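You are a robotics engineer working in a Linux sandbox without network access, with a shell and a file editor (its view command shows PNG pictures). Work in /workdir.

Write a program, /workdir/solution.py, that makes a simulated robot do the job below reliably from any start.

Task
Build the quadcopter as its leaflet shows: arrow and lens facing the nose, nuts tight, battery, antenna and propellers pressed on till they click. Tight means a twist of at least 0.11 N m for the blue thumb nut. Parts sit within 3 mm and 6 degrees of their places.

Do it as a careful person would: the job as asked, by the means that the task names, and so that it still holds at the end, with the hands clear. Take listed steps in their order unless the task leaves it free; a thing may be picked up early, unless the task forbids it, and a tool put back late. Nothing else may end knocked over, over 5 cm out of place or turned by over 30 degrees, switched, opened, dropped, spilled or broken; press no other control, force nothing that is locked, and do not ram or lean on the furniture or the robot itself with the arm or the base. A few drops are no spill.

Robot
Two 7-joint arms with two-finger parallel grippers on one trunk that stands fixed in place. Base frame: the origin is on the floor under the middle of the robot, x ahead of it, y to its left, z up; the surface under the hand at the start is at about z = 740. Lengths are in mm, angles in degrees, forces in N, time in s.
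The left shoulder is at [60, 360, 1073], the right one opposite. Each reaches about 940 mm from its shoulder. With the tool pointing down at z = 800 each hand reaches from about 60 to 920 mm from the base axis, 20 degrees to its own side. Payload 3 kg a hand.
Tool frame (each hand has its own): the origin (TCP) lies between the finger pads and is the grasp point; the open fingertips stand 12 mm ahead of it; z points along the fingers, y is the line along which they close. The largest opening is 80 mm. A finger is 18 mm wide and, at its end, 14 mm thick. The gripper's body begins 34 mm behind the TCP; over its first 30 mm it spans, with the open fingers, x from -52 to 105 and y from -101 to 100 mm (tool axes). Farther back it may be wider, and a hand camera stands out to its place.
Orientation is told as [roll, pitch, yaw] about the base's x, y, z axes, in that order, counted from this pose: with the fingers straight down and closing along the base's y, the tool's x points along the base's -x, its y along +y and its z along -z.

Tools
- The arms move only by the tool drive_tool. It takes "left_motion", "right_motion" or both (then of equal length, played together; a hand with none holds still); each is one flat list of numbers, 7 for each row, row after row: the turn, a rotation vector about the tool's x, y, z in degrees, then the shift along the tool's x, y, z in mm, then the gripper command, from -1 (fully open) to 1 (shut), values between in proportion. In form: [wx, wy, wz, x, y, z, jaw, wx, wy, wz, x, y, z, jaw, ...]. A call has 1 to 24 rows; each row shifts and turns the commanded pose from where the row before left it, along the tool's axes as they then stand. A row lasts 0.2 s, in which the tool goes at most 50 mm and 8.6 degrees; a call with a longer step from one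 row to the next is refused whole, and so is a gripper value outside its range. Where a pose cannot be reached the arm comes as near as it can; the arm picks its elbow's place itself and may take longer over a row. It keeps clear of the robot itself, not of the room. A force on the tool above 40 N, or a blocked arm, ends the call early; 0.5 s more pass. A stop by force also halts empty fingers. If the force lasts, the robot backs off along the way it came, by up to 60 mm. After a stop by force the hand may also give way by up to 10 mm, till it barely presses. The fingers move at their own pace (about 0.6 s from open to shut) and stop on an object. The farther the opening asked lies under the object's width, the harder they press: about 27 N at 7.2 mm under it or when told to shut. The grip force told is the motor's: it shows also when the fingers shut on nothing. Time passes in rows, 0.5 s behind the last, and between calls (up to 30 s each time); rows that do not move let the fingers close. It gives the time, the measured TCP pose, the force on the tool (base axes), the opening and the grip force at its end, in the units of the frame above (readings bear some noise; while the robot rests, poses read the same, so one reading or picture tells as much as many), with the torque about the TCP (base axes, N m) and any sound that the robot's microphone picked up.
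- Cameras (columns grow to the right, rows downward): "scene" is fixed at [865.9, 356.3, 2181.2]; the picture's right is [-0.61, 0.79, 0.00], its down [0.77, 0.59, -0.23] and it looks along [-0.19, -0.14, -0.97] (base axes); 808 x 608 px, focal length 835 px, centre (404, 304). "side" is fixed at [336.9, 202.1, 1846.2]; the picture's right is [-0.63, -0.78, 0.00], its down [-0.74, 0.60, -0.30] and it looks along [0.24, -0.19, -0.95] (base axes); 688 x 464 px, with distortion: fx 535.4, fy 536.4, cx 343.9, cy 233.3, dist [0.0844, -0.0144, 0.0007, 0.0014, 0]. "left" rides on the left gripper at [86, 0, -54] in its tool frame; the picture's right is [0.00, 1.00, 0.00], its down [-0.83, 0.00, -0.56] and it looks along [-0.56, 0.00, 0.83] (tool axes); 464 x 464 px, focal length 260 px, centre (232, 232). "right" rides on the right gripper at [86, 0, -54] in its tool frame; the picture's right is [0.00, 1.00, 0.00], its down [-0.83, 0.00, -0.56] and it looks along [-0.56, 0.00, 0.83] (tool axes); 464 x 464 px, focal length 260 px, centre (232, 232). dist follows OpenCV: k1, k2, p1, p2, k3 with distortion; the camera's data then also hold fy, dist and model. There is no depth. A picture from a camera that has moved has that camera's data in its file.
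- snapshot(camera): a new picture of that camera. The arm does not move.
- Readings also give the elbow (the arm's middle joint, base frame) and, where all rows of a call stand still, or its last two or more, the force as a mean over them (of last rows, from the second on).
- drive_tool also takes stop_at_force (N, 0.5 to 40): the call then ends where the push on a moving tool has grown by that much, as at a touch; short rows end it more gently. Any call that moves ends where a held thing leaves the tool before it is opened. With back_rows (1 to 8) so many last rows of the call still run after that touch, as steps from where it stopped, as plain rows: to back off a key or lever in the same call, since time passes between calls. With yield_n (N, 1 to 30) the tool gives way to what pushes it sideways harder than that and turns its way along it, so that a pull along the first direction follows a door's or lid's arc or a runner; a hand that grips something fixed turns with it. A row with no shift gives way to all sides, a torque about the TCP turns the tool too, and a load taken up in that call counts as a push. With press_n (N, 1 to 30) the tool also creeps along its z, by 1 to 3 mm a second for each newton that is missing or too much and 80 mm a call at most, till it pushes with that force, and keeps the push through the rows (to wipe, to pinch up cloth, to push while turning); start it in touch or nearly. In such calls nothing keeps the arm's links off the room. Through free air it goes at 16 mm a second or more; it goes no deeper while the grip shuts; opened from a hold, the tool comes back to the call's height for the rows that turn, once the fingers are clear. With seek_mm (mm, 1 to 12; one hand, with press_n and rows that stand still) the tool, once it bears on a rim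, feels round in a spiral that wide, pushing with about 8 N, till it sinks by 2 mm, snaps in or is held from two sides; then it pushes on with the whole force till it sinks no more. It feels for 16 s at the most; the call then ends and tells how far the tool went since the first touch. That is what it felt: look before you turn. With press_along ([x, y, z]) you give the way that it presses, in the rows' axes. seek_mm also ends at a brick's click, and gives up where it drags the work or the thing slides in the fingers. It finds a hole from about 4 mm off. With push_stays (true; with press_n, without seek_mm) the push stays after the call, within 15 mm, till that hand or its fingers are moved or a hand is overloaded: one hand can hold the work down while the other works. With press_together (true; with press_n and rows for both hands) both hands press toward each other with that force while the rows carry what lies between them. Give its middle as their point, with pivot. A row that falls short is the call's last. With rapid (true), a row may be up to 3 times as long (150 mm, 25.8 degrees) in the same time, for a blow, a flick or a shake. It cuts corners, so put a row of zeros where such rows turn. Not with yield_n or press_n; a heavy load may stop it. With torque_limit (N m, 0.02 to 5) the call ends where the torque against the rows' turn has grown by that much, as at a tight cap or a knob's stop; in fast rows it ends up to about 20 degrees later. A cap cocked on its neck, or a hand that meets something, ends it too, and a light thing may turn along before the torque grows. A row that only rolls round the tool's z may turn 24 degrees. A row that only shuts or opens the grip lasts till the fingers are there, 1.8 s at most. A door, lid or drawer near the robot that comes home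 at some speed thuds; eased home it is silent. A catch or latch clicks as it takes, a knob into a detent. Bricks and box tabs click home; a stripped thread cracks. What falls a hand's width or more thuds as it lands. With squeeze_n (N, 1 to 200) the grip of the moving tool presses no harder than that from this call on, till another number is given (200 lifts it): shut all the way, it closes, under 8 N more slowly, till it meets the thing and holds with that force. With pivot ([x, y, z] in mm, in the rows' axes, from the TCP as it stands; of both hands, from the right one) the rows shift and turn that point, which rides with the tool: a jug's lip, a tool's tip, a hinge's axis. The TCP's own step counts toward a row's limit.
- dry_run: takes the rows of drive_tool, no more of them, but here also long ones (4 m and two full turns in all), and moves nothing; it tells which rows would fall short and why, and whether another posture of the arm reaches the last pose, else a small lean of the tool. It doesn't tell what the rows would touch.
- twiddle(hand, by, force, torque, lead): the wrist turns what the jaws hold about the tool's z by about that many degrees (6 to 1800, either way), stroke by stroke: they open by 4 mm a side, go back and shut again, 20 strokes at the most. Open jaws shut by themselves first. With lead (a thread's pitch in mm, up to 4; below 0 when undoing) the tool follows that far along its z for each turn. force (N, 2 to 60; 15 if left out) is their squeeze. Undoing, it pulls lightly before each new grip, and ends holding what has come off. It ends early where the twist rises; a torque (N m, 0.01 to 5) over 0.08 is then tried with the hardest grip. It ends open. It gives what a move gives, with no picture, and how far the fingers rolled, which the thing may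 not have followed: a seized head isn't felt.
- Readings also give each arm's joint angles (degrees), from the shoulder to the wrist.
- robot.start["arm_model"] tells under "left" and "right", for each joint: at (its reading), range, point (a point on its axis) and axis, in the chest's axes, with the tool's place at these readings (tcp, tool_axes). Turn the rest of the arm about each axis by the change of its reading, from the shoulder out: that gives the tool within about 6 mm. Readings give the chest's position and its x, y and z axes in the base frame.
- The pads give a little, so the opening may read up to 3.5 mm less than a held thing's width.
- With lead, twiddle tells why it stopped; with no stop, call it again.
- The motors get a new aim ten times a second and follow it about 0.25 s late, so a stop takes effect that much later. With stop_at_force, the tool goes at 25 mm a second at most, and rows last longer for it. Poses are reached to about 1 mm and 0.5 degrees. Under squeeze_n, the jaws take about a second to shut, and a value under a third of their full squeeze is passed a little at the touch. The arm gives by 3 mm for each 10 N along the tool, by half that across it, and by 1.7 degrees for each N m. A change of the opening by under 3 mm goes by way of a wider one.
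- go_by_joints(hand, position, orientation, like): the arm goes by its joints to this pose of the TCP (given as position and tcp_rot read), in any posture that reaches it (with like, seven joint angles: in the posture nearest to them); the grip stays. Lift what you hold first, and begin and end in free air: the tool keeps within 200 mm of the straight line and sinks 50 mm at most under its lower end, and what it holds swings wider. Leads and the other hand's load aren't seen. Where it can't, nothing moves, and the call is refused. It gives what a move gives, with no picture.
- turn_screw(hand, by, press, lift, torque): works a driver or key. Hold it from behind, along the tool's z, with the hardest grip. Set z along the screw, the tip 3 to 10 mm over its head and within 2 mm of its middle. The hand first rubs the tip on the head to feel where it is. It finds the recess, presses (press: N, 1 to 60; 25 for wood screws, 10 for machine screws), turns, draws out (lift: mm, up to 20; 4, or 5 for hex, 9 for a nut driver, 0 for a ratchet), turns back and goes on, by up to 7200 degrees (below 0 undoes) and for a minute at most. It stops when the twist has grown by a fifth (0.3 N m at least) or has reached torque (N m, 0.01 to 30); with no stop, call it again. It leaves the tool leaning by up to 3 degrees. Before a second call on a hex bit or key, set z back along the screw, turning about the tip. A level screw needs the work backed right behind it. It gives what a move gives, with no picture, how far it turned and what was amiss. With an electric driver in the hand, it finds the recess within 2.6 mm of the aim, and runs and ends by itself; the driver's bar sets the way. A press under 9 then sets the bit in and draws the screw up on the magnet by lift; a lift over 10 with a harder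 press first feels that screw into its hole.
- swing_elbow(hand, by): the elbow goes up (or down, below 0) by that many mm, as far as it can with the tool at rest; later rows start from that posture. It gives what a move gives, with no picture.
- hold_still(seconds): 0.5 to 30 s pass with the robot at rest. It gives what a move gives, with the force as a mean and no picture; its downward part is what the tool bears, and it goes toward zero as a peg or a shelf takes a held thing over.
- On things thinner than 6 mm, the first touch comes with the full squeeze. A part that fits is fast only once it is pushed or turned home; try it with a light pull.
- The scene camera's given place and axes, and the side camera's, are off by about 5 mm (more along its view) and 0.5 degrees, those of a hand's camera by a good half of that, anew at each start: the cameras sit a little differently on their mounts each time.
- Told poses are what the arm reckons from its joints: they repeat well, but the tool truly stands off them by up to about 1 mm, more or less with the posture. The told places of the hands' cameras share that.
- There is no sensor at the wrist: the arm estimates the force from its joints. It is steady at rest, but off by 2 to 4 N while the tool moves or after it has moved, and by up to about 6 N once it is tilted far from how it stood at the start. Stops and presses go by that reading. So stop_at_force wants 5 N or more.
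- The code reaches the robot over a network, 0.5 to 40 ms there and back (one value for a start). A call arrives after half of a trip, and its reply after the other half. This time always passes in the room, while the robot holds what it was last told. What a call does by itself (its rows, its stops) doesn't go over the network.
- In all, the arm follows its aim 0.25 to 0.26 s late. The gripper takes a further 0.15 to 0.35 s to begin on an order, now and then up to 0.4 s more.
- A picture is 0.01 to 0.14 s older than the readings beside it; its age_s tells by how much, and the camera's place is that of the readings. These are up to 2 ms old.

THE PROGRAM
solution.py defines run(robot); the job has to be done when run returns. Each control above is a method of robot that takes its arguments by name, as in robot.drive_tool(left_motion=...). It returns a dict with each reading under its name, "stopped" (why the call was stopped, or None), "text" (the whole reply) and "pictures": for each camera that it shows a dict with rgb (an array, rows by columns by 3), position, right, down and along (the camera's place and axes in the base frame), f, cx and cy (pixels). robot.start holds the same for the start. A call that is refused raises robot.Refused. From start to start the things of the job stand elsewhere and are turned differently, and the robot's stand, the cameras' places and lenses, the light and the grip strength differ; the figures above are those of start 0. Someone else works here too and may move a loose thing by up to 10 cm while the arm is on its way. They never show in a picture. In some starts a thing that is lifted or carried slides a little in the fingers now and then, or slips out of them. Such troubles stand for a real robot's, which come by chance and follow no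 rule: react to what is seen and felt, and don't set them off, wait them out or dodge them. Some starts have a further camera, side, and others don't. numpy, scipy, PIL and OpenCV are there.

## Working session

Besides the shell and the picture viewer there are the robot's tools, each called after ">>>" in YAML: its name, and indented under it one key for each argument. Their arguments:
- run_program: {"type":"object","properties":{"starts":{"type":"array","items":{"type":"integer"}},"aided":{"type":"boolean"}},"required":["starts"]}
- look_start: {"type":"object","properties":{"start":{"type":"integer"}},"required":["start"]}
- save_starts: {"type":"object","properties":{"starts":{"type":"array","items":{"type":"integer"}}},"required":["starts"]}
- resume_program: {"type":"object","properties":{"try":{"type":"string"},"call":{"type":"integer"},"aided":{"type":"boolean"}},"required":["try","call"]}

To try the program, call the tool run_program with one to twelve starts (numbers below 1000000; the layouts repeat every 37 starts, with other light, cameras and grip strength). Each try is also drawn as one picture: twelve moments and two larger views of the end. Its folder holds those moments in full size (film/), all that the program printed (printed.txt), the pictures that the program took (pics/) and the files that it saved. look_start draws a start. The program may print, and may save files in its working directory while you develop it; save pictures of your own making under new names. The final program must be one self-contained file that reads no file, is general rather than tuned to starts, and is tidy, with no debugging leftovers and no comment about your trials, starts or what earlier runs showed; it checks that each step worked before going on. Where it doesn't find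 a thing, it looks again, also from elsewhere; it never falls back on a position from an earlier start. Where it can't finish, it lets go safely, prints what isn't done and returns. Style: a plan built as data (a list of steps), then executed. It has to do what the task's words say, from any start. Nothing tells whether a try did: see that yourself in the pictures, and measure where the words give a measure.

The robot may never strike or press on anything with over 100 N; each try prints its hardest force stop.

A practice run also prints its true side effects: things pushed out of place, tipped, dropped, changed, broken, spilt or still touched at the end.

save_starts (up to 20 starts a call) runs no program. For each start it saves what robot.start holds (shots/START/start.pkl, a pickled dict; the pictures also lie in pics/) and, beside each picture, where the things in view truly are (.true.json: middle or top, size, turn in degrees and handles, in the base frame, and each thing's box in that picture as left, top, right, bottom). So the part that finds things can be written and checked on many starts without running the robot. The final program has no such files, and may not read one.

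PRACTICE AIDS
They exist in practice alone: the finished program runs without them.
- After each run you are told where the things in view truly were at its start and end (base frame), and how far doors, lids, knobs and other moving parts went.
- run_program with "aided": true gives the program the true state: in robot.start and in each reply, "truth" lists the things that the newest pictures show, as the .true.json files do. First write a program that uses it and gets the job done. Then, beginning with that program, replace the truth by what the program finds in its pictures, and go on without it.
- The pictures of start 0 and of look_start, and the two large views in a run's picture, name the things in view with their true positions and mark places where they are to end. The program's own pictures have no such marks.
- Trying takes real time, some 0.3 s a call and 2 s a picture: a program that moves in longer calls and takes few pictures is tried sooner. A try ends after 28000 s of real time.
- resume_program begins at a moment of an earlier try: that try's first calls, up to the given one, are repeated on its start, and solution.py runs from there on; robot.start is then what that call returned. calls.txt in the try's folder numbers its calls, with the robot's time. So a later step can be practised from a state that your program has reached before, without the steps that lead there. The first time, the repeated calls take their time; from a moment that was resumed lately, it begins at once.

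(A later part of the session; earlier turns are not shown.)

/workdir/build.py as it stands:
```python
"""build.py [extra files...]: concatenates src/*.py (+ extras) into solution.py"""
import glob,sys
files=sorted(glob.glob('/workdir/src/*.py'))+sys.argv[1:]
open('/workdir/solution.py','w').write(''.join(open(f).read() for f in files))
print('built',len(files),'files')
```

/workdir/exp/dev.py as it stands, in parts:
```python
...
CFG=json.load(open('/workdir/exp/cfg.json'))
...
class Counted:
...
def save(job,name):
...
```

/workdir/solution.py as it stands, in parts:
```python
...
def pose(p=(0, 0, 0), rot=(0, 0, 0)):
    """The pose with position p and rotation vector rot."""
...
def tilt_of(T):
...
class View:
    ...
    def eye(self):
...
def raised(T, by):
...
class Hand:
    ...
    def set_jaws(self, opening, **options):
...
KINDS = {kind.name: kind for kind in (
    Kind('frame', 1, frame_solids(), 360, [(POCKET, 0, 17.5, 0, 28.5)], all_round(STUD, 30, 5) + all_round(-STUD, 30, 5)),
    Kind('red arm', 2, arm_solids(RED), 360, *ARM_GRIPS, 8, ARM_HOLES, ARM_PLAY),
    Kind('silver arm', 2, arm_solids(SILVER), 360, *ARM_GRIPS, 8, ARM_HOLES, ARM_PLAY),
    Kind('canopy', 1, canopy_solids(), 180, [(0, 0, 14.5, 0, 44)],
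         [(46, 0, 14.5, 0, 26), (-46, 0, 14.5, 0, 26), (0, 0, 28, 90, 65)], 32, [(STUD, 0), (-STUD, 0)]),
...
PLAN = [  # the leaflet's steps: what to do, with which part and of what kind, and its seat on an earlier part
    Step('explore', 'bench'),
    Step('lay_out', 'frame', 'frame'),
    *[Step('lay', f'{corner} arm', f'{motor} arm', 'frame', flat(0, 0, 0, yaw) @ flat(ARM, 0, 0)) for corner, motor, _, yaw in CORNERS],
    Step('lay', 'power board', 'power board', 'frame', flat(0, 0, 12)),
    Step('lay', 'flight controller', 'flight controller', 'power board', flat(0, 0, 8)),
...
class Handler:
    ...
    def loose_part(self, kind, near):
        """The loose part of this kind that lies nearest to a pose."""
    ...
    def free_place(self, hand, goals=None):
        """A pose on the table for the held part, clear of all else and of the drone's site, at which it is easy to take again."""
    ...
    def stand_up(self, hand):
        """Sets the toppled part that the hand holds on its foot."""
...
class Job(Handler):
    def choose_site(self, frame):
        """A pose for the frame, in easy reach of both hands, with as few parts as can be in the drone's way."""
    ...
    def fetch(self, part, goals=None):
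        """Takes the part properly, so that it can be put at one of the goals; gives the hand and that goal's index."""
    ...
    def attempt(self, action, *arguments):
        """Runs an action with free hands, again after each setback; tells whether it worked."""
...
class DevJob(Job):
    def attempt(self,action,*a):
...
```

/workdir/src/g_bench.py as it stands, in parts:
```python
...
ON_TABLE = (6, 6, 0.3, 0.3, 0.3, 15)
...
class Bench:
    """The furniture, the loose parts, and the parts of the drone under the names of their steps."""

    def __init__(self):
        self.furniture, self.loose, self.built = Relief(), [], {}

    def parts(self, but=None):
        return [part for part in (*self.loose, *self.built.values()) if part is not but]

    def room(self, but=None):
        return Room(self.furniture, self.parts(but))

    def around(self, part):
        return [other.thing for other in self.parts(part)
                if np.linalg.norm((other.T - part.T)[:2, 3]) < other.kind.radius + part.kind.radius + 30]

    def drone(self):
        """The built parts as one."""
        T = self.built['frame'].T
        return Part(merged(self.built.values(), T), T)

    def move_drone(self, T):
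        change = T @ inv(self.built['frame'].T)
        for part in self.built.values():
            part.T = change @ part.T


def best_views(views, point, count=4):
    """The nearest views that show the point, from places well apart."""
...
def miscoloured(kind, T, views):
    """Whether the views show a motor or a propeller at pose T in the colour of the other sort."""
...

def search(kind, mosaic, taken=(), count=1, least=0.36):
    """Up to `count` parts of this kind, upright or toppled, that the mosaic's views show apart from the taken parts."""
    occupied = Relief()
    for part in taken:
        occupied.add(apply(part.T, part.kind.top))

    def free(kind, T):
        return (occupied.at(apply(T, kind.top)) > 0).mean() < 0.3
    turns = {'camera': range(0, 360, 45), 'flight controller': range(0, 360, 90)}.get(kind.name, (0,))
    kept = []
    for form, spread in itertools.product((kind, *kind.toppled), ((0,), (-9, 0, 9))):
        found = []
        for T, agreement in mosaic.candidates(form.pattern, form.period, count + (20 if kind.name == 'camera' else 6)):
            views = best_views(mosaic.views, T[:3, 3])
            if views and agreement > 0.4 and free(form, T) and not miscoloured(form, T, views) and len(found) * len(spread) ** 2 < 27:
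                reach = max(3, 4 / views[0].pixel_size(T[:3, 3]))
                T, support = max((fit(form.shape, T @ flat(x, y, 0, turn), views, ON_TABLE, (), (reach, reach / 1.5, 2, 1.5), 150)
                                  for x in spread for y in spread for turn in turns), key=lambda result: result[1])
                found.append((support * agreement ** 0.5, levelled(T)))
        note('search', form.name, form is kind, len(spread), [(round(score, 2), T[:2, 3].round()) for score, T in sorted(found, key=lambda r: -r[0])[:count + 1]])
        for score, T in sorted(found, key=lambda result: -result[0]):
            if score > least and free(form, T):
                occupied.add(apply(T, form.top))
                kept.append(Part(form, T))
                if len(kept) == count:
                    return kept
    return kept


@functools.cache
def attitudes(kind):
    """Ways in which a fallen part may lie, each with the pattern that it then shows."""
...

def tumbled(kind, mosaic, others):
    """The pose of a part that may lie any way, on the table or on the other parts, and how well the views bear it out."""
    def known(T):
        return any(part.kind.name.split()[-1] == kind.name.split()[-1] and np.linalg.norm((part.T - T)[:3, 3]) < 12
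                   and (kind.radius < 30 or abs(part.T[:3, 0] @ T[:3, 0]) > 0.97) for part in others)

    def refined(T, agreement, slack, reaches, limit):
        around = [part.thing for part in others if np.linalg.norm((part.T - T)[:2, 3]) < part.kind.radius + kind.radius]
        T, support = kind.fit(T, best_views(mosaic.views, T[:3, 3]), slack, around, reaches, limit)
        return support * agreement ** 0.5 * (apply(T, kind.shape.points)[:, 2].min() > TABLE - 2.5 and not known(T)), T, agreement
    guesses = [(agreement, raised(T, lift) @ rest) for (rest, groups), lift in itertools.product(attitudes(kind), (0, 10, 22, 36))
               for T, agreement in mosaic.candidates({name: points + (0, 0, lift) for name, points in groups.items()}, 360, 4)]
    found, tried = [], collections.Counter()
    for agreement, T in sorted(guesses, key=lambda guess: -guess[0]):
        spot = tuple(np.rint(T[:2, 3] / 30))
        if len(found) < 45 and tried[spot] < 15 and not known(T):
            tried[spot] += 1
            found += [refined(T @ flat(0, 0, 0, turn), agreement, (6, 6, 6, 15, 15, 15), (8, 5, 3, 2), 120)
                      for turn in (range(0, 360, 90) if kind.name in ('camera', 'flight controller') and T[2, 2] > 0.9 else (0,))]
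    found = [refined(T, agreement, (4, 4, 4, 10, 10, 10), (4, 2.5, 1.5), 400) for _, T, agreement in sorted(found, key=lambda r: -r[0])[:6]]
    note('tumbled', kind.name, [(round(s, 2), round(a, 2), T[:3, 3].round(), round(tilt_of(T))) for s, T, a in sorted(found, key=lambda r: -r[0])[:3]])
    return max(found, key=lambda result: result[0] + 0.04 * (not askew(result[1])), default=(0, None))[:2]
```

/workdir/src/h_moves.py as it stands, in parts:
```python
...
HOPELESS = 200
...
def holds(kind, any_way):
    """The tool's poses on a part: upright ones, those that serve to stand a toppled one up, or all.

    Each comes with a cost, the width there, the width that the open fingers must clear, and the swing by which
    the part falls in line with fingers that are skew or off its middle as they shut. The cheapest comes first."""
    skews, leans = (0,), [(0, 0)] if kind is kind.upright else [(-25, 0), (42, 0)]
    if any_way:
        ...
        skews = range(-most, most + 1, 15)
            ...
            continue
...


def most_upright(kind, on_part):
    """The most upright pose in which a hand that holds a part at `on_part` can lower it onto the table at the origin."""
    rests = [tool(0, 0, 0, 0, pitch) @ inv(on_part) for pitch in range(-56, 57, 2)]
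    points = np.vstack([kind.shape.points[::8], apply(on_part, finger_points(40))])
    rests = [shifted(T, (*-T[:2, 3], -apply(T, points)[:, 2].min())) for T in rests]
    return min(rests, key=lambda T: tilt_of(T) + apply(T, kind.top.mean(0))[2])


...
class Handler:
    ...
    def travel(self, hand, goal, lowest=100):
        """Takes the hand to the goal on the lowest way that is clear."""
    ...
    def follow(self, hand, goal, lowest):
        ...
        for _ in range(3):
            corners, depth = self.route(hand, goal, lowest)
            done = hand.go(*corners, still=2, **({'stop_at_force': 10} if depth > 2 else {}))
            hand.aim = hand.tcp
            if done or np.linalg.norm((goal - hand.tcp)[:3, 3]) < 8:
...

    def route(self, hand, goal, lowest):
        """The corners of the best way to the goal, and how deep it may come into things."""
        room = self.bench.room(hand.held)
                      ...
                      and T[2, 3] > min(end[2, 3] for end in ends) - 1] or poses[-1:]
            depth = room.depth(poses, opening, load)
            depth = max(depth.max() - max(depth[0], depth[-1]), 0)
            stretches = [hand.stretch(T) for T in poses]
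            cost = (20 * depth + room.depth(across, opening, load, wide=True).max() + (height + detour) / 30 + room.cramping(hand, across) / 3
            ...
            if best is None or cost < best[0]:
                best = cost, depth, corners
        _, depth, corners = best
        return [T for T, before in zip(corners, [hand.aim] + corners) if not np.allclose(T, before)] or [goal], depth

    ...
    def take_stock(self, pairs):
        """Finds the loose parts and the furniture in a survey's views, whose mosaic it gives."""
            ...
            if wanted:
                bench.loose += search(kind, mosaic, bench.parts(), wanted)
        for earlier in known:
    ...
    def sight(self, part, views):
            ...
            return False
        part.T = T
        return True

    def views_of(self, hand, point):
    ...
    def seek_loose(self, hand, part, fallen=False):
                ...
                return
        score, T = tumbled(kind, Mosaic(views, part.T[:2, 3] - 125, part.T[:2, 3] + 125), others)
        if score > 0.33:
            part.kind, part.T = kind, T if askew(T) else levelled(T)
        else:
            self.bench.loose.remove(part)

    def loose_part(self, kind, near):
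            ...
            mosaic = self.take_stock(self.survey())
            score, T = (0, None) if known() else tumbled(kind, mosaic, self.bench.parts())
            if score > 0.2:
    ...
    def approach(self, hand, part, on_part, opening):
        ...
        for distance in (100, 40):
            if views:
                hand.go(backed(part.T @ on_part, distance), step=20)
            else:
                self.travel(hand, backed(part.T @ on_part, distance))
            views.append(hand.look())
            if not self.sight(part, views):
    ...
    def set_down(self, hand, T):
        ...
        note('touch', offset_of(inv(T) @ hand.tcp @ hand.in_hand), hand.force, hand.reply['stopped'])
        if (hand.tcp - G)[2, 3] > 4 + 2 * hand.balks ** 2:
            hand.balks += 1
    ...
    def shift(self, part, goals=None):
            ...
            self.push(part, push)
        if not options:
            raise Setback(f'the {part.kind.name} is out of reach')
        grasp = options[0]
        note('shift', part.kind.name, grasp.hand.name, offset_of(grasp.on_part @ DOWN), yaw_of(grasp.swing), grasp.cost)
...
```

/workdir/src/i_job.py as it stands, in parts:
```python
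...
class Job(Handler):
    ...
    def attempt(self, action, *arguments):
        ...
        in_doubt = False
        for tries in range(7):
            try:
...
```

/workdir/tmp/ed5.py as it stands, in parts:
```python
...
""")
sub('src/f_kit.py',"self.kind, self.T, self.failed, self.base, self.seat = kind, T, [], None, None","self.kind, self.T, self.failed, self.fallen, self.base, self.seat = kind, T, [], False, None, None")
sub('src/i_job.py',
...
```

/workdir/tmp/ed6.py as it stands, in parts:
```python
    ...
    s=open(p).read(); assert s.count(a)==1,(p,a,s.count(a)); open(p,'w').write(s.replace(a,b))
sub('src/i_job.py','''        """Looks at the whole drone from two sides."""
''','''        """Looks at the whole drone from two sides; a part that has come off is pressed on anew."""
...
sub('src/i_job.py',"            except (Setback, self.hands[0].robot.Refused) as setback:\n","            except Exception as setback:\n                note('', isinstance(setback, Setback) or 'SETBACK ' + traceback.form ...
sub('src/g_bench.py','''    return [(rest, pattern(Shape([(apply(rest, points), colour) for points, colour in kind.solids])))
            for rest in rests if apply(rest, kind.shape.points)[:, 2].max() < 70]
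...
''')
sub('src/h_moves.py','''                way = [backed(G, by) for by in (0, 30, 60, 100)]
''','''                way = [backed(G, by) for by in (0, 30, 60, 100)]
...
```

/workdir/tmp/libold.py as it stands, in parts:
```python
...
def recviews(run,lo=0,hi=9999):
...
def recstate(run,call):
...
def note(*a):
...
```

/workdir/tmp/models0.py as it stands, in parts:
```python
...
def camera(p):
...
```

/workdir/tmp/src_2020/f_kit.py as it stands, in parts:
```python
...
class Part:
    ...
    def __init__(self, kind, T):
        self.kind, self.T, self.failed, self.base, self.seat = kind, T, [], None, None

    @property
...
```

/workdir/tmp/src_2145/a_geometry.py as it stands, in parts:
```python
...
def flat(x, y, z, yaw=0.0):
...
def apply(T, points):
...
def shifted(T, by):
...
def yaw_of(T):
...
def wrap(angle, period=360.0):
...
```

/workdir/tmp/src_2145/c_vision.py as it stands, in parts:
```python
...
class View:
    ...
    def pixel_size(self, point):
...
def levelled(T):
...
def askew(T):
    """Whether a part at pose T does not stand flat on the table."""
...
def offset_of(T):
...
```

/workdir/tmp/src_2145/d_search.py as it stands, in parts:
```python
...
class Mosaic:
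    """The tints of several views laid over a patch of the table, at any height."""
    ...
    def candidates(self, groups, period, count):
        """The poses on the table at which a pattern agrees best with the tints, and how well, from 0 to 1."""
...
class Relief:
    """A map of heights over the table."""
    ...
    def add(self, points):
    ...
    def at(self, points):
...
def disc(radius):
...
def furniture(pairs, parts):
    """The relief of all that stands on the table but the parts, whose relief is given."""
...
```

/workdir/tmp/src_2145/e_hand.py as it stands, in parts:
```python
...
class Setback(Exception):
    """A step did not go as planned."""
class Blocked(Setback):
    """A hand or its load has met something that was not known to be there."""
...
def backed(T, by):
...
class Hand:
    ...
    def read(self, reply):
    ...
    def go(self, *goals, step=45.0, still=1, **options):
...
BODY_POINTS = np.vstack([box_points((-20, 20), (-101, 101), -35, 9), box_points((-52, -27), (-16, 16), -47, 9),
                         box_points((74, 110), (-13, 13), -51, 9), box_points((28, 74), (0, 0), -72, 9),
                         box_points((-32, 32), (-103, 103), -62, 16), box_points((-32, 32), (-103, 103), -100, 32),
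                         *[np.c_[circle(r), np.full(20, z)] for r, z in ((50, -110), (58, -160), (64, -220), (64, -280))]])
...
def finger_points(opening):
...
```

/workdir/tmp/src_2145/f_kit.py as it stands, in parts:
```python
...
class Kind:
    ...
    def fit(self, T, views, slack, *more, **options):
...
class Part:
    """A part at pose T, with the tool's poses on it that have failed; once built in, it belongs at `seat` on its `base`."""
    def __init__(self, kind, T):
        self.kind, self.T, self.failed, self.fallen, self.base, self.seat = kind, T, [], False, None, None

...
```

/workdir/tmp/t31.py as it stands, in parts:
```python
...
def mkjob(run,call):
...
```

```bash
cd /workdir && rm -rf tmp/src_0035 && cp -r src tmp/src_0035 && cat > tmp/ed7.py <<'EOF'
def sub(p,a,b):
    s=open(p).read(); assert s.count(a)==1,(p,a,s.count(a)); open(p,'w').write(s.replace(a,b))
H,G,J,K='src/h_moves.py','src/g_bench.py','src/i_job.py','src/f_kit.py'
sub(H,'''for pitch in range(-56, 57, 2)]
    points = np.vstack([kind.shape.points[::8], apply(on_part, finger_points(40))])
    rests = [shifted(T, (*-T[:2, 3], -apply(T, points)[:, 2].min())) for T in rests]
''','''for pitch in range(-44, 47, 2)]
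    points = np.vstack([kind.shape.points[::8], apply(on_part, np.vstack([finger_points(40), BODY_POINTS[BODY_POINTS[:, 2] > -55] + (0, 0, 7)]))])
    rests = [shifted(T, (*-T[:2, 3], -apply(T, points)[:, 2].min())) for T in rests]
''')
sub(H,"[(0, 0)] if kind is kind.upright else [(-25, 0), (42, 0)]","[(0 if kind is kind.upright else 44, 0)]")
s=open(G).read(); a=s.index('def search('); b=s.index('@functools.cache\ndef attitudes')
open(G,'w').write(s[:a]+'''def search(kind, mosaic, taken=(), count=1, least=0.36, missed=()):
    """Up to `count` parts of this kind, upright or toppled, that the mosaic's views show apart from the taken parts.

    Places count less at which such parts have been `missed` before."""
    occupied, kept = Relief(), []
    for part in taken:
        occupied.add(apply(part.T, part.kind.top))
    turns = {'camera': range(0, 360, 45), 'flight controller': range(0, 360, 90)}.get(kind.name, (0,))

    def free(form, T):
        return (occupied.at(apply(T, form.top)) > 0).mean() < 0.3

    def refined(form, T, agreement, spread):
        views = best_views(mosaic.views, T[:3, 3])
        reach = max(3, 4 / views[0].pixel_size(T[:3, 3]))
        T, support = max((fit(form.shape, T @ flat(x, y, 0, turn), views, ON_TABLE, (), (reach, reach / 1.5, 2, 1.5), 150)
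                          for x in spread for y in spread for turn in turns), key=lambda result: result[1])
        doubt = sum(part.kind is form and np.linalg.norm((part.T - T)[:2, 3]) < 20 for part in missed)
        return support * agreement ** 0.5 - 0.1 * doubt, form, levelled(T)

    def keep(found, least):
        note('search', kind.name, least, [(round(score, 2), form is kind, T[:2, 3].round()) for score, form, T in sorted(found, key=lambda r: -r[0])[:count + 1]])
        for score, form, T in sorted(found, key=lambda result: -result[0]):
            if score > least and free(form, T) and len(kept) < count:
                occupied.add(apply(T, form.top))
                kept.append(Part(form, T))
    guesses = [(form, T, agreement) for form in (kind, *kind.toppled)
               for T, agreement in mosaic.candidates(form.pattern, form.period, count + (20 if kind.name == 'camera' else 6))
               if agreement > 0.4 and free(form, T) and (views := best_views(mosaic.views, T[:3, 3])) and not miscoloured(form, T, views)]
    found = [refined(*guess, (0,)) for guess in guesses]
    keep(found, max(least, 0.5))
    if len(kept) < count:
        left = [index for index, (form, T, _) in enumerate(guesses) if free(form, T)]
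        likely = {*sorted(left, key=lambda index: -guesses[index][2])[:3], *sorted(left, key=lambda index: -found[index][0])[:3]}
        keep(found + [refined(*guesses[index], (-9, 0, 9)) for index in likely], least)
    return kept


'''+s[b:])
sub(G,'''    """The furniture, the loose parts, and the parts of the drone under the names of their steps."""

    def __init__(self):
        self.furniture, self.loose, self.built = Relief(), [], {}
''','''    """The furniture, the loose parts, those not found where they seemed to lie, and the drone's parts under the names of their steps."""

    def __init__(self):
        self.furniture, self.loose, self.missed, self.built = Relief(), [], [], {}
''')
sub(G,'''def tumbled(kind, mosaic, others):
    """The pose of a part that may lie any way, on the table or on the other parts, and how well the views bear it out."""
    def known(T):
        return any(''','''def tumbled(kind, mosaic, others, furniture):
    """The pose of a part that may lie any way, on the table or on the other parts, and how well the views bear it out."""
    bulky = Relief(cv2.morphologyEx((furniture.heights > 0).astype(np.uint8), cv2.MORPH_OPEN, disc(36)))

    def known(T):
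        return bulky.at(T[:3, 3]) or any(''')
sub(G,'''part.kind.name.split()[-1] == kind.name.split()[-1] and np.linalg.norm((part.T - T)[:3, 3]) < 12
                   and (kind.radius''','''
            part.kind.name.split()[-1] == kind.name.split()[-1] and np.linalg.norm((part.T - T)[:3, 3]) < 12
            and (kind.radius''')
sub(H,"search(kind, mosaic, bench.parts(), wanted)","search(kind, mosaic, bench.parts(), wanted, missed=bench.missed)")
sub(H,'''        score, T = tumbled(kind, Mosaic(views, part.T[:2, 3] - 125, part.T[:2, 3] + 125), others)
        if score > 0.33:
            part.kind, part.T = kind, T if askew(T) else levelled(T)
        else:
            self.bench.loose.remove(part)
''','''        if fallen or part.sighted or askew(part.T):
            score, T = tumbled(kind, Mosaic(views, part.T[:2, 3] - 125, part.T[:2, 3] + 125), others, self.bench.furniture)
            if score > 0.38:
                part.kind, part.T = kind, T if askew(T) else levelled(T)
                return
        self.bench.loose.remove(part)
        self.bench.missed.append(part)
''')
sub(H,"tumbled(kind, mosaic, self.bench.parts())","tumbled(kind, mosaic, self.bench.parts(), self.bench.furniture)")
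sub(H,'''        part.T = T
        return True
''','''        part.T, part.sighted = T, True
        return True
''')
sub(K,"self.kind, self.T, self.failed, self.fallen, self.base, self.seat = kind, T, [], False, None, None",
 "self.kind, self.T, self.failed, self.base, self.seat = kind, T, [], None, None\n        self.sighted = self.fallen = False")
sub(H,'''        if not options:
            raise Setback(f'the {part.kind.name} is out of reach')
''','''        if cost == HOPELESS:
            raise Setback(f'the {part.kind.name} is out of reach')
''')
sub(H,'''            if views:
                hand.go(backed(part.T @ on_part, distance), step=20)
            else:
                self.travel(hand, backed(part.T @ on_part, distance))
''','''            if not views:
                self.travel(hand, backed(part.T @ on_part, distance))
            elif not hand.go(backed(part.T @ on_part, distance), step=20, stop_at_force=14) and hand.reply['stopped']:
                hand.go(backed(hand.aim, 40), step=15)
                raise Blocked(f'the hand met something over the {part.kind.name}')
''')
sub(H,'''            corners, depth = self.route(hand, goal, lowest)
            done = hand.go(*corners, still=2, **({'stop_at_force': 10} if depth > 2 else {}))
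''','''            corners, risky = self.route(hand, goal, lowest)
            done = hand.go(*corners, still=2, **({'stop_at_force': 10} if risky else {}))
''')
sub(H,"and how deep it may come into things.","and whether it may come into things.")
sub(H,'''            depth = room.depth(poses, opening, load)
            depth = max(depth.max() - max(depth[0], depth[-1]), 0)
''','''            depths = room.depth(poses, opening, load)
            depth = depths.max() - max(depths[0], depths[-1])
''')
sub(H,'''                best = cost, depth, corners
        _, depth, corners = best
''','''                best = cost, corners, depth > 2 or depths.max() - depths[0] > 6
        _, corners, risky = best
''')
sub(H,"or [goal], depth","or [goal], risky")
sub(H,"if (hand.tcp - G)[2, 3] > 4 + 2 * hand.balks ** 2:","if (hand.tcp - G)[2, 3] > 4 + 6 * hand.held.fallen + 2 * hand.balks ** 2:")
sub(J,"for tries in range(7):","for tries in range(12):")
EOF
python tmp/ed7.py && cat tmp/t31.py && ls tmp/*.py | head -80 | tr '\n' ' ' && cat tmp/common.py | head -40
```

```text
exec(open('/workdir/tmp/lib.py').read())
import types
def mkjob(run,call):
    st=recstate(run,call); job=Job(types.SimpleNamespace(start=st['start'])); b=job.bench
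    b.furniture=Relief(st['furn']); b.loose=[Part(KINDS[k] if '*' not in k else KINDS[k[:-1]].toppled[0],T) for k,T in st['loose']]
    b.built={n:Part(KINDS[k],T) for n,k,T in st['built']}; job.site=st['site']; return job
def draw(job,Gs=(),opening=25,c=None,S=3,half=330):
    R=job.bench.furniture; H=R.heights; room=job.bench.room()
    im=cv2.applyColorMap(np.clip(H*2,0,255).astype(np.uint8),cv2.COLORMAP_JET)[...,::-1].copy(); im[H==0]=255
    im=cv2.resize(im,None,fx=S,fy=S,interpolation=cv2.INTER_NEAREST)
    def px(p): return ((p[:,:2]-R.LOW)/R.CELL*S+S/2)[:,::-1].astype(int)
    for q in job.bench.parts():
        for p in px(apply(q.T,q.kind.top)): cv2.circle(im,tuple(p.tolist()),1,(0,160,0),-1)
    for G in Gs:
      for pts,rel in ((BODY_POINTS,room.far),(finger_points(opening),room.near)):
        P=apply(G,pts); d=rel.depth(P)
        for p,q in zip(px(P),d): cv2.circle(im,tuple(p.tolist()),2,(255,0,255) if q>0 else (0,0,0),-1)
    c=px(np.array([c]))[0]; return np.ascontiguousarray(cv2.getRectSubPix(im,(2*half,2*half),tuple(map(float,c)))[::-1,::-1])
tmp/ba.py tmp/cal0.py tmp/col.py tmp/common.py tmp/ed.py tmp/ed1.py tmp/ed2.py tmp/ed3.py tmp/ed4.py tmp/ed5.py tmp/ed6.py tmp/ed7.py tmp/lib.py tmp/libold.py tmp/models0.py tmp/r1.py tmp/r2.py tmp/r3.py tmp/rep.py tmp/sh.py tmp/st.py tmp/sub.py tmp/t1.py tmp/t10.py tmp/t11.py tmp/t12.py tmp/t13.py tmp/t14.py tmp/t15.py tmp/t16.py tmp/t17.py tmp/t18.py tmp/t18l.py tmp/t18old.py tmp/t19.py tmp/t2.py tmp/t20.py tmp/t21.py tmp/t22.py tmp/t23.py tmp/t24.py tmp/t25.py tmp/t26.py tmp/t27.py tmp/t28.py tmp/t29.py tmp/t3.py tmp/t30.py tmp/t31.py tmp/t32.py tmp/t33.py tmp/t34.py tmp/t35.py tmp/t35old.py tmp/t36.py tmp/t37.py tmp/t38.py tmp/t39.py tmp/t4.py tmp/t40.py tmp/t41.py tmp/t42.py tmp/t43.py tmp/t5.py tmp/t6.py tmp/t7.py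 tmp/t8.py tmp/t9.py import sys,time,json,pickle,glob; sys.path.insert(0,'/workdir')
from dev import loaddb,sheet
TRUE={'carbon frame':('frame',-90,(-2,0,0)),'silver motor arm':('silver arm',0,(0.5,0,0)),'red motor arm':('red arm',0,(0.5,0,0)),'green power board':('power board',90,(0,0,0)),
 'blue flight controller':('flight controller',-90,(0,0,0)),'green canopy':('canopy',90,(0,0,0)),'white camera':('camera',-90,(-3.5,0,0)),'yellow banded battery':('battery',90,(0,0,0)),
 'blue thumb nut':('nut',0,(0,0,0)),'orange propeller':('orange propeller',90,(0,0,0)),'green propeller':('green propeller',90,(0,0,0))}
def truth(s):
    return [(TRUE[t['name']][0],flat(*t['centre'][:2],740,t['yaw']+TRUE[t['name']][1])@pose(TRUE[t['name']][2])) for t in json.load(open(f'/workdir/shots/{s}/pics/000_scene.true.json'))['things']]
```

```bash
cd /workdir && cat > tmp/t44.py <<'EOF'
exec(open('/workdir/tmp/t31.py').read())
import os,re
for run in sys.argv[1:]:
    d=glob.glob(f'/workdir/runs/{run}')[0]
    call=min(int(re.findall(r'state_(\d+)',f)[0]) for f in glob.glob(d+'/state_*.pkl'))
    st=recstate(run,call); V=list(recviews(run,0,call).values())[:16]
    for v in V:
        c=st['hands'][v.h=='right']['cam']; v.camera.error,v.camera.gains=c[1:]
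    job=mkjob(run,call); old=job.bench.loose; job.bench.loose=[]; job.bench.built={}; job.site=None
    pairs=[(V[4*i+j],V[4*i+j+2]) for i in range(4) for j in range(2)]
    t=time.time(); job.take_stock(pairs); new=job.bench.loose
    def has(L,p): return any(q.kind is p.kind and np.linalg.norm((q.T-p.T)[:2,3])<6 and abs(wrap(yaw_of(q.T)-yaw_of(p.T),p.kind.period))<12 for q in L)
    print(run,len(old),len(new),'%.0fs'%(time.time()-t),'gone',[(p.kind.name,offset_of(p.T)[[0,1,5]].round()) for p in old if not has(new,p)],'new',[(p.kind.name,offset_of(p.T)[[0,1,5]].round()) for p in new if not has(old,p)],flush=True)
EOF
ls runs | sed 's/_start/ /' | awk '$1>=30{a[$1]=a[$1]" "$2}END{for(k in a)print k,a[k]}' | sort
(python tmp/t44.py 040_start11 040_start6 040_start10 040_start4 > tmp/o1.txt 2>&1 &  python tmp/t44.py 035_start22 039_start13 039_start3 039_start16 > tmp/o2.txt 2>&1; wait); cat tmp/o1.txt tmp/o2.txt
```

```text
030  10 11 12 14 21 25
031  21
032  21
033  1 2 3 4 5 7
034  3 4
035  17 18 19 20 22 23
036  11 14 25 3 4 5
037  14 16 18 21 25 7
038  1 16 18 21 25 7
039  0 13 16 3 8 9
040  0 10 11 14 4 6
040_start11 17 17 29s gone [('camera', array([ 664., -637.,   94.]))] new [('camera', array([ 919., -177.,  -90.]))]
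040_start6 17 17 21s gone [] new []
040_start10 17 17 23s gone [] new []
040_start4 17 17 19s gone [] new []
035_start22 17 17 28s gone [] new []
039_start13 17 17 20s gone [] new []
039_start3 17 17 20s gone [] new []
039_start16 17 17 23s gone [] new []
```

```bash
cd /workdir && python tmp/t18.py 6 10 && cat > exp/e11.py <<'EOF'


T0=time.time()
def run(robot):
    "explores, stands a toppled antenna up, then drops some parts and recovers them"
    job=Job(Counted(robot,robot.start)); rng=np.random.default_rng(int(robot.start['left_position'][0]*977))
    try:
        job.attempt(job.explore,PLAN[0]); save(job,'explore'); note('FOUND',len(job.bench.loose))
        frame=job.loose_part(KINDS['frame'],np.eye(4)); job.site=job.choose_site(frame)[0]
        def ready(name):
            part=job.loose_part(KINDS[name],job.site)
            if part.kind is not part.kind.upright: job.stand_up(job.fetch(part)[0])
        if any(p.kind is not p.kind.upright for p in job.bench.loose):
            note('STEP','antenna'); note('DONE' if job.attempt(ready,'antenna') else 'LEFT','antenna'); save(job,'antenna')
        for name in rng.permutation(CFG['names'])[:CFG['most']]:
            note('STEP','drop',name); box=[]
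            def grab():
                part=job.loose_part(KINDS[name],job.site); hand=job.fetch(part)[0]; box.append(hand)
            if not job.attempt(grab): note('LEFT grab'); continue
            hand=box[-1]; T=job.free_place(hand)
            job.travel(hand,raised(T@inv(hand.in_hand),rng.uniform(50,130))@pose(rot=(0,rng.uniform(-15,15),0)))
            hand.set_jaws(hand.grip_width+10); hand.go(hand.aim,still=4); note('SETBACK injected',name,hand.tcp[:3,3])
            r=job.hands[0].robot.snapshot(camera='scene'); t=r.get('truth') or []; t=t['things'] if isinstance(t,dict) else t
            note('SETBACK truth',[(x['centre'],x.get('tilt')) for x in t if name.replace(' arm',' motor') in x['name']])
            note('DONE' if job.attempt(ready,name) else 'LEFT',name,[(p.T[:3,3].round(),round(tilt_of(p.T))) for p in job.bench.loose if p.kind.name==name]); save(job,name)
        job.attempt(job.withdraw); note('END',time.process_time(),time.time()-T0)
    except Exception: note(traceback.format_exc()); print(traceback.format_exc()[-400:])
EOF
echo '{"names":["camera","red arm","antenna","flight controller"],"most":2,"cap":420}' > exp/cfg.json && python build.py exp/dev.py exp/e11.py && python -c "import ast;ast.parse(open('solution.py').read())"
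```

```text
6 17
    take antenna [ 867. -260.] right cost 20.6 depth 0.0 stretch 692 lean 21 skew 15 open 30 [ 1. -6.] -60
    down antenna [ 500. -200.] depth 0.0 True lean 44 [-0.    0.69 -0.72]
    push green propeller [781. -65.] cost 12 lean 15 open 80 [-61. -43.   0.] [-21.  54.   0.   0.   0. -60.]
    site [450.   0.] moves 9 cpu 67
10 17
    down antenna [ 600. -120.] depth 0.0 True lean 44 [-0.35  0.6  -0.72]
    push orange propeller [ 627. -333.] cost 13 lean 29 open 0 [-65. -37.   0.] [-55.   9.   0.   0.   0. -34.]
    site [450.  10.] moves 5 cpu 46
built 11 files
```

>>> run_program:
  starts: [6,10,4,11]
  aided: true

```text
start 6: the program ran to its end; ended at 255 s after 141 calls; force stops 0; side effects: none; picture: runs/041_start6/film.png
truly, at the start (base frame, mm): carbon frame middle [647.0, 64.0, 766.0], turned -86.0 degrees; red motor arm middle [605.0, 230.0, 760.0], turned 2.0 degrees; silver motor arm middle [675.0, 461.0, 760.0], turned -52.0 degrees; red motor arm middle [473.0, 11.0, 760.0], turned 95.0 degrees; silver motor arm middle [591.0, 178.0, 760.0], turned -1.0 degrees; green power board middle [726.0, 232.0, 748.0], turned -14.0 degrees; blue flight controller middle [763.0, 495.0, 744.0], turned 81.0 degrees; white camera middle [780.0, 111.0, 754.0], turned -27.0 degrees; green canopy middle [846.0, 377.0, 750.0], turned 124.0 degrees; orange propeller middle [793.0, -240.0, 746.0], turned -86.0 degrees; green propeller middle [583.0, -136.0, 745.0], turned -129.0 degrees; orange propeller middle [677.0, -153.0, 745.0], turned 9.0 degrees; green propeller middle [781.0, -65.0, 745.0], turned 3.0 degrees; blue thumb nut middle [665.0, -324.0, 746.0], turned -92.0 degrees; blue thumb nut middle [730.0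, -124.0, 746.0], turned -125.0 degrees; yellow banded battery middle [545.0, -292.0, 753.0], turned -141.0 degrees
truly, at the end (base frame, mm): carbon frame middle [647.0, 64.0, 766.0], turned -86.0 degrees; red motor arm middle [605.0, 230.0, 760.0], turned 2.0 degrees; silver motor arm middle [675.0, 461.0, 760.0], turned -52.0 degrees; red motor arm middle [473.0, 11.0, 760.0], turned 95.0 degrees; silver motor arm middle [591.0, 178.0, 760.0], turned -1.0 degrees; green power board middle [726.0, 232.0, 748.0], turned -14.0 degrees; blue flight controller middle [690.0, 294.0, 744.0], turned 40.0 degrees; white camera middle [780.0, 111.0, 754.0], turned -27.0 degrees; green canopy middle [846.0, 377.0, 750.0], turned 124.0 degrees; orange propeller middle [793.0, -240.0, 745.0], turned -86.0 degrees; green propeller middle [583.0, -136.0, 745.0], turned -129.0 degrees; orange propeller middle [677.0, -153.0, 745.0], turned 9.0 degrees; green propeller middle [781.0, -65.0, 745.0], turned 3.0 degrees; blue thumb nut middle [665.0, -324.0, 746.0], turned -92.0 degrees; blue thumb nut middle [730.0, -124.0, 746.0], turned -125.0 degrees; yellow banded battery middle [545.0, -292.0, 753.0], turned -141.0 degrees
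Setback: the antenna did not stay where it was laid
Setback: the flight controller is not where it was

start 10: the program ran to its end; ended at 250 s after 137 calls; force stops 0; side effects: none; picture: runs/041_start10/film.png
truly, at the start (base frame, mm): carbon frame middle [562.0, -4.0, 766.0], turned 84.0 degrees; red motor arm middle [540.0, 151.0, 760.0], turned 142.0 degrees; silver motor arm middle [593.0, 412.0, 760.0], turned -13.0 degrees; red motor arm middle [780.0, 478.0, 760.0], turned -39.0 degrees; silver motor arm middle [578.0, 296.0, 760.0], turned 120.0 degrees; green power board middle [648.0, 141.0, 748.0], turned -176.0 degrees; blue flight controller middle [778.0, 369.0, 744.0], turned 100.0 degrees; white camera middle [887.0, -285.0, 754.0], turned -101.0 degrees; green canopy middle [757.0, 274.0, 750.0], turned -131.0 degrees; orange propeller middle [627.0, -332.0, 745.0], turned -80.0 degrees; green propeller middle [582.0, -251.0, 745.0], turned -90.0 degrees; orange propeller middle [427.0, -154.0, 745.0], turned -96.0 degrees; green propeller middle [731.0, -51.0, 745.0], turned 64.0 degrees; blue thumb nut middle [728.0, -130.0, 746.0], turned -172.0 degrees; blue thumb nut middle [640.0, -162.0, 746.0], turned 179.0 degrees; yellow banded battery middle [782.0, -183.0, 753.0], turned -106.0 degrees
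truly, at the end (base frame, mm): carbon frame middle [562.0, -4.0, 766.0], turned 84.0 degrees; red motor arm middle [510.0, 216.0, 760.0], turned 150.0 degrees; silver motor arm middle [593.0, 412.0, 760.0], turned -13.0 degrees; red motor arm middle [780.0, 478.0, 760.0], turned -39.0 degrees; silver motor arm middle [578.0, 296.0, 760.0], turned 120.0 degrees; green power board middle [648.0, 141.0, 748.0], turned -176.0 degrees; blue flight controller middle [778.0, 369.0, 744.0], turned 100.0 degrees; white camera middle [887.0, -285.0, 754.0], turned -101.0 degrees; green canopy middle [757.0, 274.0, 750.0], turned -131.0 degrees; orange propeller middle [627.0, -332.0, 745.0], turned -80.0 degrees; green propeller middle [582.0, -251.0, 745.0], turned -90.0 degrees; orange propeller middle [427.0, -154.0, 745.0], turned -96.0 degrees; green propeller middle [731.0, -51.0, 745.0], turned 64.0 degrees; blue thumb nut middle [728.0, -130.0, 746.0], turned -172.0 degrees; blue thumb nut middle [634.0, -165.0, 746.0], turned -174.0 degrees; yellow banded battery middle [782.0, -183.0, 753.0], turned -106.0 degrees
Setback: the antenna is not where it was

start 4: the program ran to its end; ended at 162 s after 82 calls; force stops 0; side effects: none; picture: runs/041_start4/film.png
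truly, at the start (base frame, mm): carbon frame middle [591.0, -10.0, 766.0], turned 118.0 degrees; red motor arm middle [698.0, 148.0, 760.0], turned 51.0 degrees; silver motor arm middle [604.0, 253.0, 760.0], turned -3.0 degrees; red motor arm middle [733.0, 294.0, 760.0], turned 69.0 degrees; silver motor arm middle [934.0, 278.0, 760.0], turned -134.0 degrees; green power board middle [841.0, 16.0, 748.0], turned -119.0 degrees; blue flight controller middle [829.0, 116.0, 744.0], turned 8.0 degrees; white camera middle [645.0, -215.0, 754.0], turned 154.0 degrees; green canopy middle [861.0, 403.0, 750.0], turned -93.0 degrees; orange propeller middle [844.0, -487.0, 745.0], turned -84.0 degrees; green propeller middle [816.0, -177.0, 745.0], turned 116.0 degrees; orange propeller middle [640.0, -355.0, 745.0], turned -72.0 degrees; green propeller middle [702.0, -454.0, 745.0], turned -86.0 degrees; blue thumb nut middle [808.0, -282.0, 746.0], turned 61.0 degrees; blue thumb nut middle [723.0, -192.0, 746.0], turned -89.0 degrees; yellow banded battery middle [611.0, -138.0, 753.0], turned 4.0 degrees
truly, at the end (base frame, mm): carbon frame middle [591.0, -10.0, 766.0], turned 118.0 degrees; red motor arm middle [699.0, 120.0, 760.0], turned 120.0 degrees; silver motor arm middle [604.0, 253.0, 760.0], turned -3.0 degrees; red motor arm middle [733.0, 294.0, 760.0], turned 69.0 degrees; silver motor arm middle [934.0, 278.0, 760.0], turned -134.0 degrees; green power board middle [841.0, 16.0, 748.0], turned -119.0 degrees; blue flight controller middle [829.0, 116.0, 744.0], turned 8.0 degrees; white camera middle [522.0, -176.0, 754.0], turned 150.0 degrees; green canopy middle [861.0, 403.0, 750.0], turned -93.0 degrees; orange propeller middle [844.0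, -487.0, 745.0], turned -84.0 degrees; green propeller middle [816.0, -177.0, 745.0], turned 116.0 degrees; orange propeller middle [640.0, -355.0, 745.0], turned -72.0 degrees; green propeller middle [702.0, -454.0, 745.0], turned -86.0 degrees; blue thumb nut middle [808.0, -282.0, 746.0], turned 61.0 degrees; blue thumb nut middle [723.0, -192.0, 746.0], turned -89.0 degrees; yellow banded battery middle [611.0, -138.0, 753.0], turned 4.0 degrees

start 11: the program ran to its end; ended at 276 s after 153 calls; force stops 0; side effects: none; picture: runs/041_start11/film.png
truly, at the start (base frame, mm): carbon frame middle [709.0, 151.0, 766.0], turned 98.0 degrees; red motor arm middle [494.0, 57.0, 760.0], turned 22.0 degrees; silver motor arm middle [540.0, 456.0, 760.0], turned 44.0 degrees; red motor arm middle [767.0, 394.0, 760.0], turned -69.0 degrees; silver motor arm middle [658.0, 330.0, 760.0], turned 133.0 degrees; green power board middle [725.0, 535.0, 748.0], turned -146.0 degrees; blue flight controller middle [915.0, 426.0, 744.0], turned 115.0 degrees; white camera middle [917.0, -179.0, 754.0], turned -1.0 degrees; green canopy middle [510.0, 194.0, 750.0], turned 169.0 degrees; orange propeller middle [524.0, -93.0, 745.0], turned -83.0 degrees; green propeller middle [720.0, 27.0, 745.0], turned 80.0 degrees; orange propeller middle [518.0, -194.0, 745.0], turned -66.0 degrees; green propeller middle [587.0, -300.0, 745.0], turned 120.0 degrees; blue thumb nut middle [891.0, -252.0, 746.0], turned 70.0 degrees; blue thumb nut middle [789.0, -317.0, 746.0], turned -16.0 degrees; yellow banded battery middle [712.0, -194.0, 753.0], turned 180.0 degrees
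truly, at the end (base frame, mm): carbon frame middle [709.0, 151.0, 766.0], turned 98.0 degrees; red motor arm middle [494.0, 57.0, 760.0], turned 22.0 degrees; silver motor arm middle [540.0, 456.0, 760.0], turned 44.0 degrees; red motor arm middle [767.0, 394.0, 760.0], turned -69.0 degrees; silver motor arm middle [658.0, 330.0, 760.0], turned 133.0 degrees; green power board middle [725.0, 535.0, 748.0], turned -146.0 degrees; blue flight controller middle [915.0, 426.0, 744.0], turned 115.0 degrees; white camera middle [594.0, -214.0, 754.0], turned -49.0 degrees; green canopy middle [510.0, 194.0, 750.0], turned 169.0 degrees; orange propeller middle [524.0, -93.0, 745.0], turned -83.0 degrees; green propeller middle [720.0, 27.0, 745.0], turned 80.0 degrees; orange propeller middle [518.0, -194.0, 745.0], turned -66.0 degrees; green propeller middle [587.0, -300.0, 745.0], turned 120.0 degrees; blue thumb nut middle [891.0, -252.0, 746.0], turned 70.0 degrees; blue thumb nut middle [789.0, -317.0, 746.0], turned -16.0 degrees; yellow banded battery middle [712.0, -194.0, 753.0], turned 180.0 degrees
Setback: no camera is to be seen
```

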